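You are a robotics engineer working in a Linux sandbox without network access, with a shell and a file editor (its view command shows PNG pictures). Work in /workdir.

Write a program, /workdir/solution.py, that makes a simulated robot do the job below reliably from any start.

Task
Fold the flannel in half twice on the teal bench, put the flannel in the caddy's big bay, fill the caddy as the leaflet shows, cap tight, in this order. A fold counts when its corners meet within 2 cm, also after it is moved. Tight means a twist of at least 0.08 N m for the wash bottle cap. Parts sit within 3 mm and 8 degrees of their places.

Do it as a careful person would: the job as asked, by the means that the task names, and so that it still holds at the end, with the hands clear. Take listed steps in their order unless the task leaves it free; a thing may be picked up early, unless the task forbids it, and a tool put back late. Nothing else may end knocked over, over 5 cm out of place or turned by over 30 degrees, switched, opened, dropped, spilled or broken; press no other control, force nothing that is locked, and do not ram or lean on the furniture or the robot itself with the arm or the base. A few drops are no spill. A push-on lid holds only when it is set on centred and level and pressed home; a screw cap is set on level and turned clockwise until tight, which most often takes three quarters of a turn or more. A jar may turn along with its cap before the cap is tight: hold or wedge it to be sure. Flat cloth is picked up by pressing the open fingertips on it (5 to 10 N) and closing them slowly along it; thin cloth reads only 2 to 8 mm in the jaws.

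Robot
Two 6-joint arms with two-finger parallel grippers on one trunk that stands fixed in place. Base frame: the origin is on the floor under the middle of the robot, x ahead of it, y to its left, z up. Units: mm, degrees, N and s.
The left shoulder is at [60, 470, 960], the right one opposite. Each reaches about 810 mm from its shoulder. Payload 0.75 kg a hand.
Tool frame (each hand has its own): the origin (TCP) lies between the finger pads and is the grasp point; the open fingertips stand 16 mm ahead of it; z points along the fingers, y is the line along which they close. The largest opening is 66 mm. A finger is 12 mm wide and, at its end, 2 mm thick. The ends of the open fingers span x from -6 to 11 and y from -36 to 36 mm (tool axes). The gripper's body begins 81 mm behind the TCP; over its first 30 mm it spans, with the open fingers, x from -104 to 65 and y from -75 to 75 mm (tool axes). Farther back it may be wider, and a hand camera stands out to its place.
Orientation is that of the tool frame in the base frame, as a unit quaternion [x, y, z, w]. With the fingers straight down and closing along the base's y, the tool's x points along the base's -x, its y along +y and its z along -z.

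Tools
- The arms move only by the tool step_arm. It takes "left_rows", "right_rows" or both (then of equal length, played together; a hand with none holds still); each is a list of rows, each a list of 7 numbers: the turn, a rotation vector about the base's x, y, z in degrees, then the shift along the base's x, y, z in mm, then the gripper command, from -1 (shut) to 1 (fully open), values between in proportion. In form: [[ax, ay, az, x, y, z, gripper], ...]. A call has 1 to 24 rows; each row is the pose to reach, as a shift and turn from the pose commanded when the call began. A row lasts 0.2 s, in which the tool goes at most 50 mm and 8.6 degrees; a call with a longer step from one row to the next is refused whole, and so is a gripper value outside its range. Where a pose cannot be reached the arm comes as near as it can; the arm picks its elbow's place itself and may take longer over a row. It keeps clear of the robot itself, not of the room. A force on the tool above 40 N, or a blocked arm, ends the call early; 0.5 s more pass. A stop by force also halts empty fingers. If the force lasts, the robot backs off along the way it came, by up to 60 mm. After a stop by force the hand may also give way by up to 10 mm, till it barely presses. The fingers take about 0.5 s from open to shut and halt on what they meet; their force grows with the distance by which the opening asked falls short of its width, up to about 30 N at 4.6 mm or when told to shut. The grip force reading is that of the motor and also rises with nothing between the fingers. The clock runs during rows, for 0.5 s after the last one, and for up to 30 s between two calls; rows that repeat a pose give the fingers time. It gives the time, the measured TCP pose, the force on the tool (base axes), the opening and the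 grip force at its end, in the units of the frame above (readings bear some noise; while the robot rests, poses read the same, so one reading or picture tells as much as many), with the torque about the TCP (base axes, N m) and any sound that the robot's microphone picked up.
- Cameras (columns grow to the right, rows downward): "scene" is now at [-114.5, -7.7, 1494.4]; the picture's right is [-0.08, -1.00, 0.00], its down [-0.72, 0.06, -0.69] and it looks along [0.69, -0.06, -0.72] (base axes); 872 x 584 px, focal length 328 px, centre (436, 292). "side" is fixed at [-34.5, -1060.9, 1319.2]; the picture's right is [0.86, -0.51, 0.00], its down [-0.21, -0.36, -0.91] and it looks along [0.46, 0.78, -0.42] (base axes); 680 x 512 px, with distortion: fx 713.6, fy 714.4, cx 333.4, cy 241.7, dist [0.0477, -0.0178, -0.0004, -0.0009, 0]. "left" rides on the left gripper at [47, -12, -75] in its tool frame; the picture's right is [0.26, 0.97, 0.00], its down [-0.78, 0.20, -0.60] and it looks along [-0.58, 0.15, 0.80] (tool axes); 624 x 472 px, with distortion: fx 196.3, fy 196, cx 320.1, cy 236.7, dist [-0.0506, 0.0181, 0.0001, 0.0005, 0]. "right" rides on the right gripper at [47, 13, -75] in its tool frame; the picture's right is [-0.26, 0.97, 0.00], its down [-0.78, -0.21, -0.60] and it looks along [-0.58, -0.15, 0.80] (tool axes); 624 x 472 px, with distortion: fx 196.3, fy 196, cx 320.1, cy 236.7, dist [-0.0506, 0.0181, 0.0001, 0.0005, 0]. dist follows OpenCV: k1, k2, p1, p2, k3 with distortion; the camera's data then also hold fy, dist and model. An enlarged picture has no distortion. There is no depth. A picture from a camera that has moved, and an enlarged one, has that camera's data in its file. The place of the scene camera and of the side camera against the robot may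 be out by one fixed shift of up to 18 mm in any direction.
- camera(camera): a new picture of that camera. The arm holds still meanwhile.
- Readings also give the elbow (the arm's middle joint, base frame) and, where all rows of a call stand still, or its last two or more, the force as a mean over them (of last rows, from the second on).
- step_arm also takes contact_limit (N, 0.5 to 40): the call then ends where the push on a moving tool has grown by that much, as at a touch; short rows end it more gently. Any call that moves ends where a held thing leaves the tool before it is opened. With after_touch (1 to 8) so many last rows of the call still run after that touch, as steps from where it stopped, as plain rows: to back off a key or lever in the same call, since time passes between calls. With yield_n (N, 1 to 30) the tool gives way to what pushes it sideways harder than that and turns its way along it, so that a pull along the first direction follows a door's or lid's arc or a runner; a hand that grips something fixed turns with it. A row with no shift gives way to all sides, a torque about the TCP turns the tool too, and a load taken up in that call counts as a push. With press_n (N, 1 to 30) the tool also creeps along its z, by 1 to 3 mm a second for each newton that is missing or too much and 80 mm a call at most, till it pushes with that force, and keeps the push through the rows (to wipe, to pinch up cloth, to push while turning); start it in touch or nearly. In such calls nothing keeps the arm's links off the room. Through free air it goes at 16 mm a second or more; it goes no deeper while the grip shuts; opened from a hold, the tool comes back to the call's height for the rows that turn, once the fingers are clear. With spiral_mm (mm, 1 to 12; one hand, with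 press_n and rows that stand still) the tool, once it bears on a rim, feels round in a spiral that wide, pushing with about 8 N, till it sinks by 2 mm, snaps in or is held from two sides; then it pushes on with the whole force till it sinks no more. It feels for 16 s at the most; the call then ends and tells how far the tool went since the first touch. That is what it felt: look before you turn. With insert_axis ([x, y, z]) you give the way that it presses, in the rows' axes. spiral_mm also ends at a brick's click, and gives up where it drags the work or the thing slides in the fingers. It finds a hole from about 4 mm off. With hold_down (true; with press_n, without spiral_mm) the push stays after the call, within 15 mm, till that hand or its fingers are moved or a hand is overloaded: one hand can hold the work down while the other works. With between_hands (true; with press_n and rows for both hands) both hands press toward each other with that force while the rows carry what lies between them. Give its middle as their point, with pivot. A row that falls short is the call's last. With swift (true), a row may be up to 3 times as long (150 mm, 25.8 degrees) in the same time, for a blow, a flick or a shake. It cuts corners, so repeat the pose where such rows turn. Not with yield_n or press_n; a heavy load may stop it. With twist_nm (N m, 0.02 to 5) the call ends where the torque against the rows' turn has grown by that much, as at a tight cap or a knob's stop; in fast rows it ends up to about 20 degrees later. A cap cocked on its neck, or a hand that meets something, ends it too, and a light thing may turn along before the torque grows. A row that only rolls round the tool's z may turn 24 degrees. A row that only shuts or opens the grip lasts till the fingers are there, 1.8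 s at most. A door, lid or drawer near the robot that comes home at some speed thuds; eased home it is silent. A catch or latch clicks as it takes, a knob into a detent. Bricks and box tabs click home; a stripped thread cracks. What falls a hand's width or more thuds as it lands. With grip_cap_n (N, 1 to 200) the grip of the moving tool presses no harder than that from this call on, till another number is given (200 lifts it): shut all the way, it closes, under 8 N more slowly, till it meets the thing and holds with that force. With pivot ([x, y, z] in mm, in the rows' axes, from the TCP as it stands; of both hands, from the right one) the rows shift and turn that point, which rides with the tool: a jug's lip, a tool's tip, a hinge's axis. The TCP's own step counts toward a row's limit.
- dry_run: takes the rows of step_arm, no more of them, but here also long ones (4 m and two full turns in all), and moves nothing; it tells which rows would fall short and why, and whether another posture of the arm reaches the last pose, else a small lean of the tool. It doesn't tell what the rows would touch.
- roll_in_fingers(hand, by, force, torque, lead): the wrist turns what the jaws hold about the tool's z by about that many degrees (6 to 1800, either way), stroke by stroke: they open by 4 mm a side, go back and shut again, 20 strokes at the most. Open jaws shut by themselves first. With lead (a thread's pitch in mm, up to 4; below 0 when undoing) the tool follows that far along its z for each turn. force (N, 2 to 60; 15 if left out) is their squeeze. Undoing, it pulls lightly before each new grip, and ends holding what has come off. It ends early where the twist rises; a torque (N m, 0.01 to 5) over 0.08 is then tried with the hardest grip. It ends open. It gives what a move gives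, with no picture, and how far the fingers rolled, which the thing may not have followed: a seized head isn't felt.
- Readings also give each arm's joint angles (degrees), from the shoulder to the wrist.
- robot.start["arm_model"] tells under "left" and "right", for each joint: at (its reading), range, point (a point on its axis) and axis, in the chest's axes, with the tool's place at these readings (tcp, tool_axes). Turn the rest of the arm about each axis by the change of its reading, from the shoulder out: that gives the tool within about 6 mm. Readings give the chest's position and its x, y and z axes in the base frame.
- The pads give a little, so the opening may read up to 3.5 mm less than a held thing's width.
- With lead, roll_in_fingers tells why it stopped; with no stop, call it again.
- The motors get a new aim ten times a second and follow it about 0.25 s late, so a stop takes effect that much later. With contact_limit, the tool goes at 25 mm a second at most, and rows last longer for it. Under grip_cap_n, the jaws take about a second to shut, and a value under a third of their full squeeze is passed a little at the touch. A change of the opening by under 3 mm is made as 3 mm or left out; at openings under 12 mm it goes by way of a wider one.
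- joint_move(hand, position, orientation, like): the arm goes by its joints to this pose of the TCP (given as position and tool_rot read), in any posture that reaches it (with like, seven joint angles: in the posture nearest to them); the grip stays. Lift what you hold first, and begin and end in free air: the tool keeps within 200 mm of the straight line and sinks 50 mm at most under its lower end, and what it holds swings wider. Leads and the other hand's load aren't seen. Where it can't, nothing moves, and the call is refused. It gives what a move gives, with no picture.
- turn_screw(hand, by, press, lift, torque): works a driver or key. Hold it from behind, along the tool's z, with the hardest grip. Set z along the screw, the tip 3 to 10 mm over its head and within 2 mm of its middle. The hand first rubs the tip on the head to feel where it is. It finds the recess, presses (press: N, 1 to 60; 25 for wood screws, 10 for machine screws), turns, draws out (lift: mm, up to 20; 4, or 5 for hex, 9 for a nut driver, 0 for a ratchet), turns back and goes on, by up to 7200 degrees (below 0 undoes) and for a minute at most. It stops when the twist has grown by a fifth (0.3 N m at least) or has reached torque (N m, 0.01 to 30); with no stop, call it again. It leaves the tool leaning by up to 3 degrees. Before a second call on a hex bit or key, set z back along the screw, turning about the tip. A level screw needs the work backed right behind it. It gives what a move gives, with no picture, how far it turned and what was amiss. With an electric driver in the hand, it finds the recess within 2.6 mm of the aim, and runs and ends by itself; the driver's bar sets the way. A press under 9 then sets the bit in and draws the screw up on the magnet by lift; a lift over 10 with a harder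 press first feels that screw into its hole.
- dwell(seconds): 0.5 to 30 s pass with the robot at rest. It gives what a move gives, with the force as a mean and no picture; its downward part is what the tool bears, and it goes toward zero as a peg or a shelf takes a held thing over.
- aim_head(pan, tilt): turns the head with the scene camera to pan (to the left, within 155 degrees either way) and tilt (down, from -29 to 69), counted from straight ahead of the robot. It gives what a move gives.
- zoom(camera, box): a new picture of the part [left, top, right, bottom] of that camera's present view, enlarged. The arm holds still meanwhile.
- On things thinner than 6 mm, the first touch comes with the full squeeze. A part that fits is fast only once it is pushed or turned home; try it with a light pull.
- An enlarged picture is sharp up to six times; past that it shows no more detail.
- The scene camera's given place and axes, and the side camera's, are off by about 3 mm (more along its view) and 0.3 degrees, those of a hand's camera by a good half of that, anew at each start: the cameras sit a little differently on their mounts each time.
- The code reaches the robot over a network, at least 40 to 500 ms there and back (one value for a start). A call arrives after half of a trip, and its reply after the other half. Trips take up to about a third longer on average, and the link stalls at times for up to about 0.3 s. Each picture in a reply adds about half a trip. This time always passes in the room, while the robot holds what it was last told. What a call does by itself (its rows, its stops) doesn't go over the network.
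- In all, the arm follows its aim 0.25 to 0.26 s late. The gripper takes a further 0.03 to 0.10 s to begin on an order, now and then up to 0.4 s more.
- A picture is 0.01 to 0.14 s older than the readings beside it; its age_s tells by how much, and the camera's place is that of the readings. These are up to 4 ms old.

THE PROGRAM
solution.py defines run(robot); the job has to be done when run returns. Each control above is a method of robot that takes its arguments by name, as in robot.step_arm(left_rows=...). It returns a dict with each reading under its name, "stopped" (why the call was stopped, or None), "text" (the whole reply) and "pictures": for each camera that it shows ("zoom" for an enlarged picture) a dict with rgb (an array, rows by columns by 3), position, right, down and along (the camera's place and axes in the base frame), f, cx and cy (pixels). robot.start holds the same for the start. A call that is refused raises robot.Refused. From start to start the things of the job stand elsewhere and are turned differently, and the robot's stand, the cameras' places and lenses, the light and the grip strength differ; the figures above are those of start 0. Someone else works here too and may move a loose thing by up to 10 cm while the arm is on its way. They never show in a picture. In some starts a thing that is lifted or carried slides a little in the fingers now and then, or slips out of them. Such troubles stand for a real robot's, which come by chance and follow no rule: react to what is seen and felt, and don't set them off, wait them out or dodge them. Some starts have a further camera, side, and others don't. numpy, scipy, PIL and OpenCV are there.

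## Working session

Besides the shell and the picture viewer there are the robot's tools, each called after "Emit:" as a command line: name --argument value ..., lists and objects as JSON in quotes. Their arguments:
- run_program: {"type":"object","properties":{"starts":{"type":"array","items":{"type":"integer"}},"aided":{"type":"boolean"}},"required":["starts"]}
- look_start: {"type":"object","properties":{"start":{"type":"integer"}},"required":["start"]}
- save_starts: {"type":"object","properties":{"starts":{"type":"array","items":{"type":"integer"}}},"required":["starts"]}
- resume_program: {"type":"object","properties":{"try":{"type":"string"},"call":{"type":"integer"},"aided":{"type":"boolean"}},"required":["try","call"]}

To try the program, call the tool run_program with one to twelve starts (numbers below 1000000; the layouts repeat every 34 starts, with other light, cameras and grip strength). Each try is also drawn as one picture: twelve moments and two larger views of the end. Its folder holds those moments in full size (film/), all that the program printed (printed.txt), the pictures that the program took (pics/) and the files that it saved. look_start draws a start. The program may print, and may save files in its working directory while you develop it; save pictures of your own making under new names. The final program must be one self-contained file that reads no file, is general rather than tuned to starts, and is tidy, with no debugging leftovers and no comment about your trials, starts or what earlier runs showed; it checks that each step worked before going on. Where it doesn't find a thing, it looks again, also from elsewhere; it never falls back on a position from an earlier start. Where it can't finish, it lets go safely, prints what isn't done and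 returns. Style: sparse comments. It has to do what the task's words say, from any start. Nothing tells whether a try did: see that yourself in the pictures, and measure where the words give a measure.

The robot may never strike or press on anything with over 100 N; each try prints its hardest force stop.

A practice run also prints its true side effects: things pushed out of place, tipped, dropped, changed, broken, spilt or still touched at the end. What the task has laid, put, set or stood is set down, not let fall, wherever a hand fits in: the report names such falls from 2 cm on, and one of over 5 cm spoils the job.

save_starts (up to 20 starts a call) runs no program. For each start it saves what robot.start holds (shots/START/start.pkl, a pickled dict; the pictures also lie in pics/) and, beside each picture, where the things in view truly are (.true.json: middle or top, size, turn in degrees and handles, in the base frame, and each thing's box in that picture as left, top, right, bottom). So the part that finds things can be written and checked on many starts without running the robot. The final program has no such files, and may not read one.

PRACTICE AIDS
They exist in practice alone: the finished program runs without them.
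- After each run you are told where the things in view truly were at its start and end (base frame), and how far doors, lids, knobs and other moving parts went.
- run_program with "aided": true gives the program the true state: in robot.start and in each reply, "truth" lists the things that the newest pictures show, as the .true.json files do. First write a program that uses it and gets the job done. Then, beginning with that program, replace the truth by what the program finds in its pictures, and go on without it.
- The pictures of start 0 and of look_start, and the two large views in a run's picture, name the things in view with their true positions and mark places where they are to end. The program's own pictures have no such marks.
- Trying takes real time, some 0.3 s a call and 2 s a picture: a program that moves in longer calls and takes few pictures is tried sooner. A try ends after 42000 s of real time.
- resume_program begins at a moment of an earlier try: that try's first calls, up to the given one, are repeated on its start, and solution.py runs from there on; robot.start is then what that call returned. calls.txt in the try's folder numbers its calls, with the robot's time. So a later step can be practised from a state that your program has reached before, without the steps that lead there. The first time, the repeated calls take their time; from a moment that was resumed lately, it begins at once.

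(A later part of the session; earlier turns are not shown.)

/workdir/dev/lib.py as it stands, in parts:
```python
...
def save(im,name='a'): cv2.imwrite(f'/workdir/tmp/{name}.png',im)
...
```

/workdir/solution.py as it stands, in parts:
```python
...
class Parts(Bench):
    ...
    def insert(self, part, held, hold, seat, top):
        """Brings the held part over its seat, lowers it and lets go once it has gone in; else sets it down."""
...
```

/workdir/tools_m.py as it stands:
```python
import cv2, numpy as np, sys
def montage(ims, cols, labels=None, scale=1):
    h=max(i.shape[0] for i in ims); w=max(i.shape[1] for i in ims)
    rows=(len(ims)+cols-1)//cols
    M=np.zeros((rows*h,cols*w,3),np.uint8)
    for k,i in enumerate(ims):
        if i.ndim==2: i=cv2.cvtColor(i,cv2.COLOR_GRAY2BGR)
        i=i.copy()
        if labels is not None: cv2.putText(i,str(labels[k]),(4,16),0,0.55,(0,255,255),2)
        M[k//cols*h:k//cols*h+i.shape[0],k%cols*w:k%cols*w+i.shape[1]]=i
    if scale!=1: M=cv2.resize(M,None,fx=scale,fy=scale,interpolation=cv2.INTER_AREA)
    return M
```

View /workdir/tmp/a.png

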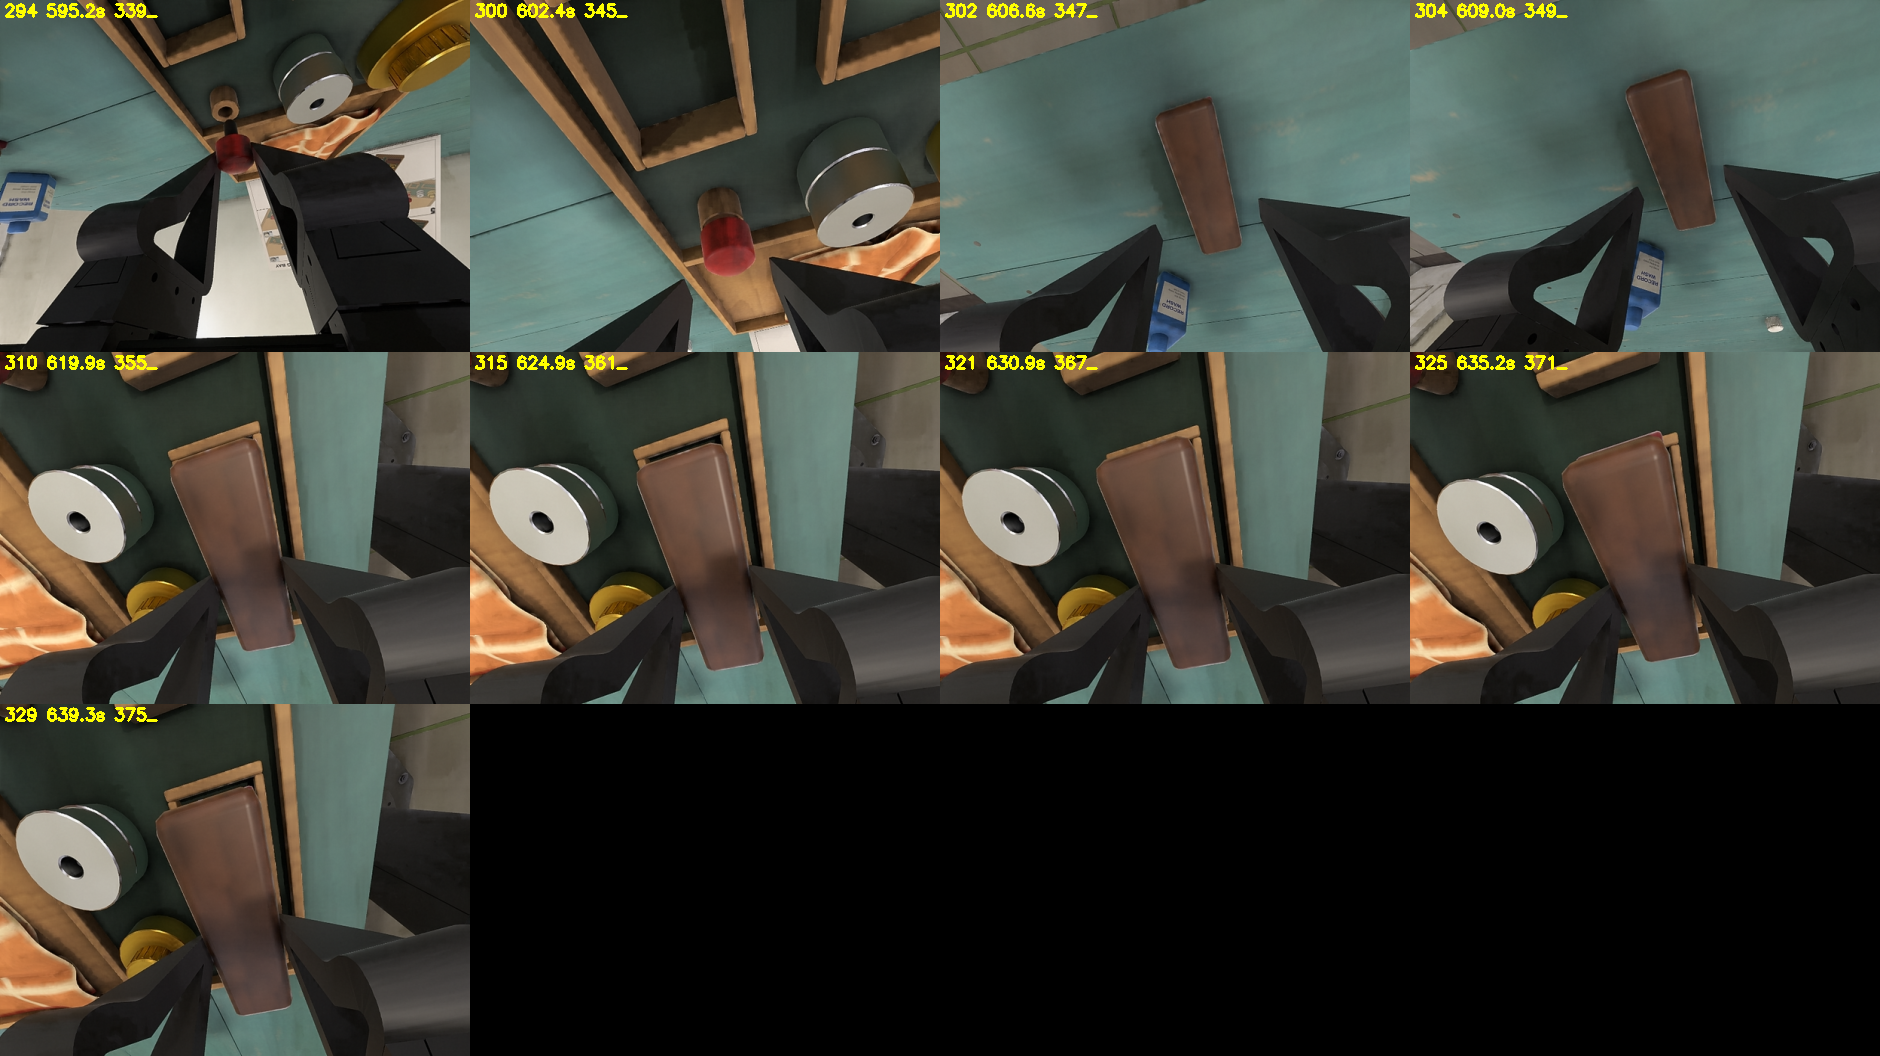

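```bash
cd /workdir && cmp solution.py runs/295_start1143/solution.py && echo same && cp solution.py tmp/final_295.py && cp -r src tmp/src_295; grep -n "#dev\|note(\|checkpoint\|open(\|pickle\|truth\|print(" solution.py; grep -n "def cap_bottle" -B32 -A32 solution.py | cut -d- -f2- | cut -c1-160; cd dev; cat > /tmp/m.py <<'E'
import sys; sys.path.insert(0,'/workdir/dev')
from lib import *
ims=[];names=[]
for d in sorted(glob.glob('/workdir/runs/295_*')):
    im=cv2.imread(sorted(glob.glob(d+'/film/*.png'))[-1]); ims.append(cv2.resize(im,(470,int(470*im.shape[0]/im.shape[1])),interpolation=cv2.INTER_AREA)); names.append(d[-4:])
save(montage(ims,4,names,1.0))
E
python3 /tmp/m.py
```

```text
same
2249:                print(f"Not done: {'; '.join(name for name, _ in steps[k:])} ({trouble})")
        for roll in (40, 60, 80, None):
            rise = self.seated(cap)
            if rise is not None or roll is None:
                return rise
            cap.T = low
            arm.set_width(31)
            arm.go(self.about(cap, arm.roll + roll * np.sign(0.5 - arm.roll)), speed=60)
            arm.set_width(42, 2)

    def screw_down(self, cap):
        """Turns the cap until it is down on the bottle and twice in a row resists the twist."""
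        arm = self.right
        self.known()
        above = apply(cap.T, 45 * UP)
        if norm(above - arm.aim[:3, 3]) > 60:
            self.travel(hand_pose(above, arm.bearing(above)), width=42)
        arm.go(hand_pose(above, arm.facing), width=42, speed=80)
        rise, stops = self.seated(cap), 0
        for _ in range(14):
            if rise is None or stops == 2:
                break
            cap.T = shifted(cap.T, rise * UP)
            stops = stops + 1 if self.twist(cap, *((45, 2.5) if stops else (230, 4.8))) else 0
            rise = self.unhooked(cap)
        arm.go(shifted(arm.aim, 40 * UP), speed=60)
        return stops == 2 and rise is not None and rise < -CAP_TRAVEL / 2

    def fill(self):
        self.search(self.parts)
        for name, at, yaw, top in SEATS[sum(part.seat is not None for part in self.parts):]:
            self.put(name, pose(at) @ flat_pose(0, 0, yaw, 0), top)

1770:    def cap_bottle(self):
        bottle, cap = (next(part for part in self.parts if part.name == name) for name in ("bottle", "cap"))
        if cap.seat is None:
            self.put("cap", bottle.seat @ pose((0, 0, CAP_ON)), FLOOR + bottle.kind.height)
        if not self.screw_down(cap):
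            raise Trouble("the cap is not screwed tight")


# ---------------------------------------------------------------- folding

# For so many layers: the jaws' opening when they are set on the cloth, their push, down to what opening they push,
# and how far from the left and the right edge they stand.
PINCHES = {1: (38, 6, 0, 20, 14), 2: (50, 18, 21, 24, 27)}
SQUARED = 117  # from the second crease to a wall, when the ends of all layers bear against it


def tip_pose(arm, p, yaw=0.0, width=0.0, lean=10.0, dip=0.0):
    """The hand turned to the other one, jaws along yaw, its nearer fingertip at p (z from the bench).
    It leans further, and then tips forward, as far as its reach demands."""
    side = np.sign(arm.shoulder[1])
    for total in np.arange(lean, 85):
        over = min(total, max(lean, 35))
        R = rot(np.cross(toward(yaw), UP) * (dip + total - over) * DEG) @ hand_pose(p, yaw - 90 * side, over)[:3, :3]
        T = pose(p + UP * (BENCH + 6 * np.sin(over * DEG)), R) @ pose((-4, side * width / 2, -TIP))
        if arm.stretch(T) < -8:
            break
    return T


def level_pose(arm, p, facing, lean=0.0, lean_to=None, dip=0.0, width=0.0):
    """The middle between the fingertips at p (z from the bench), or with a width the right one, which dips under the other.
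    The hand leans further if its reach demands."""
    for lean in np.arange(lean, 60, 0.5):
```

View /workdir/tmp/a.png

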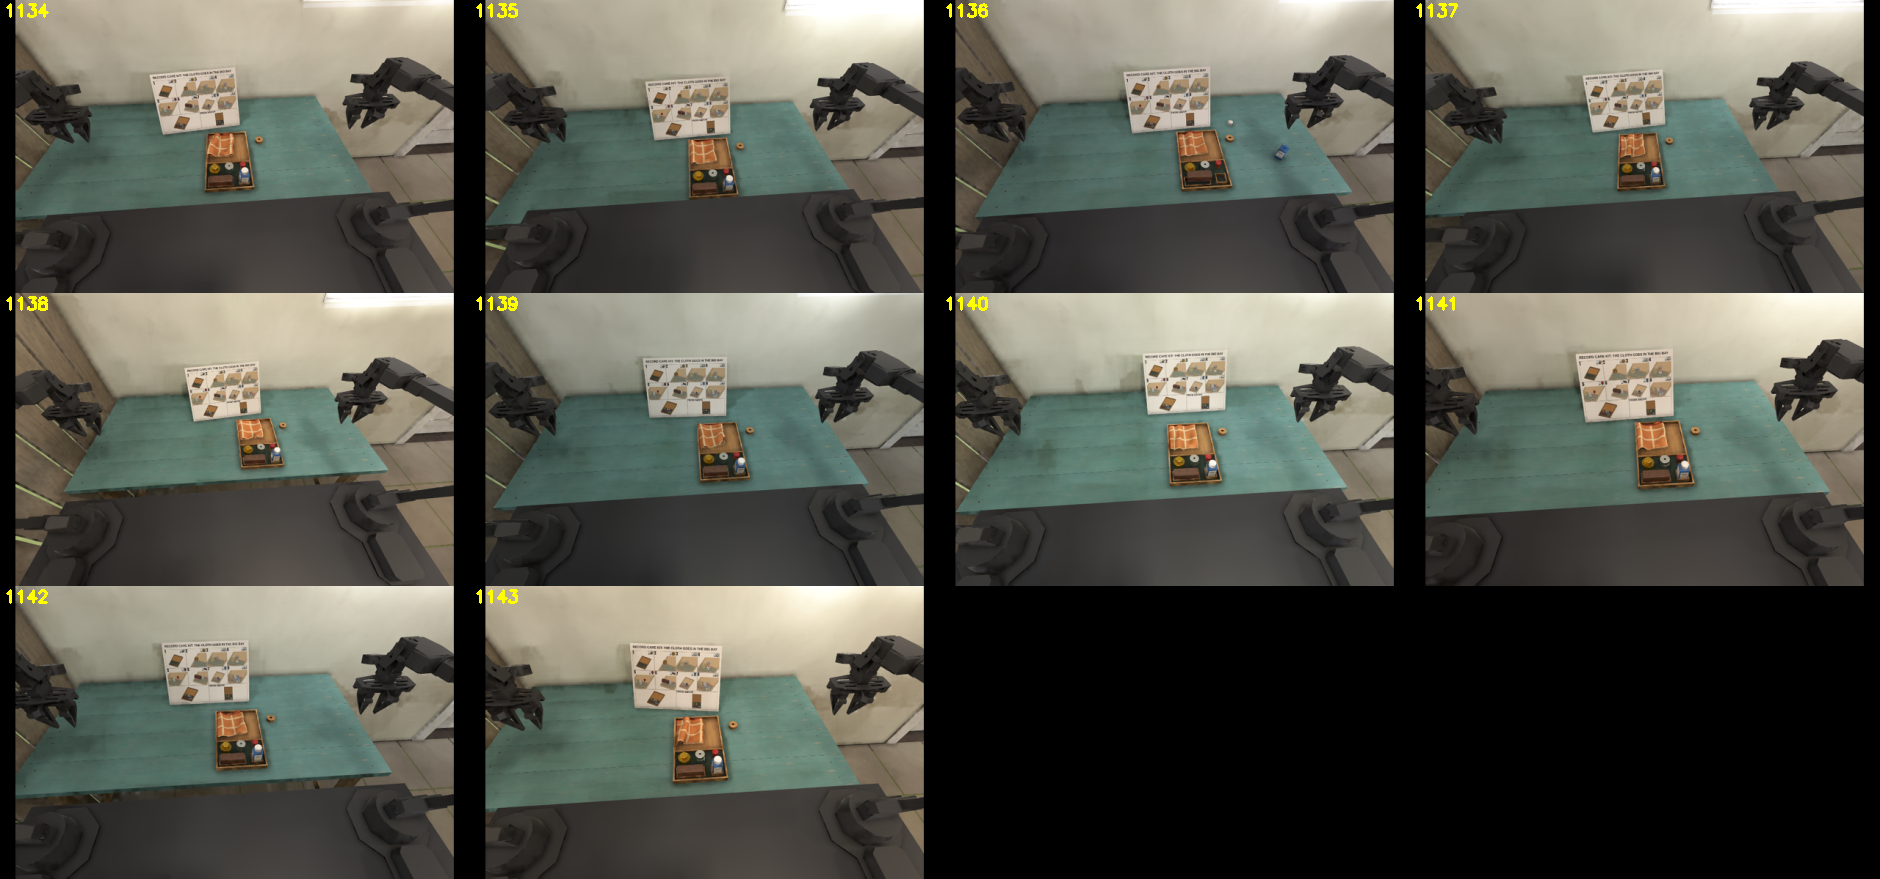

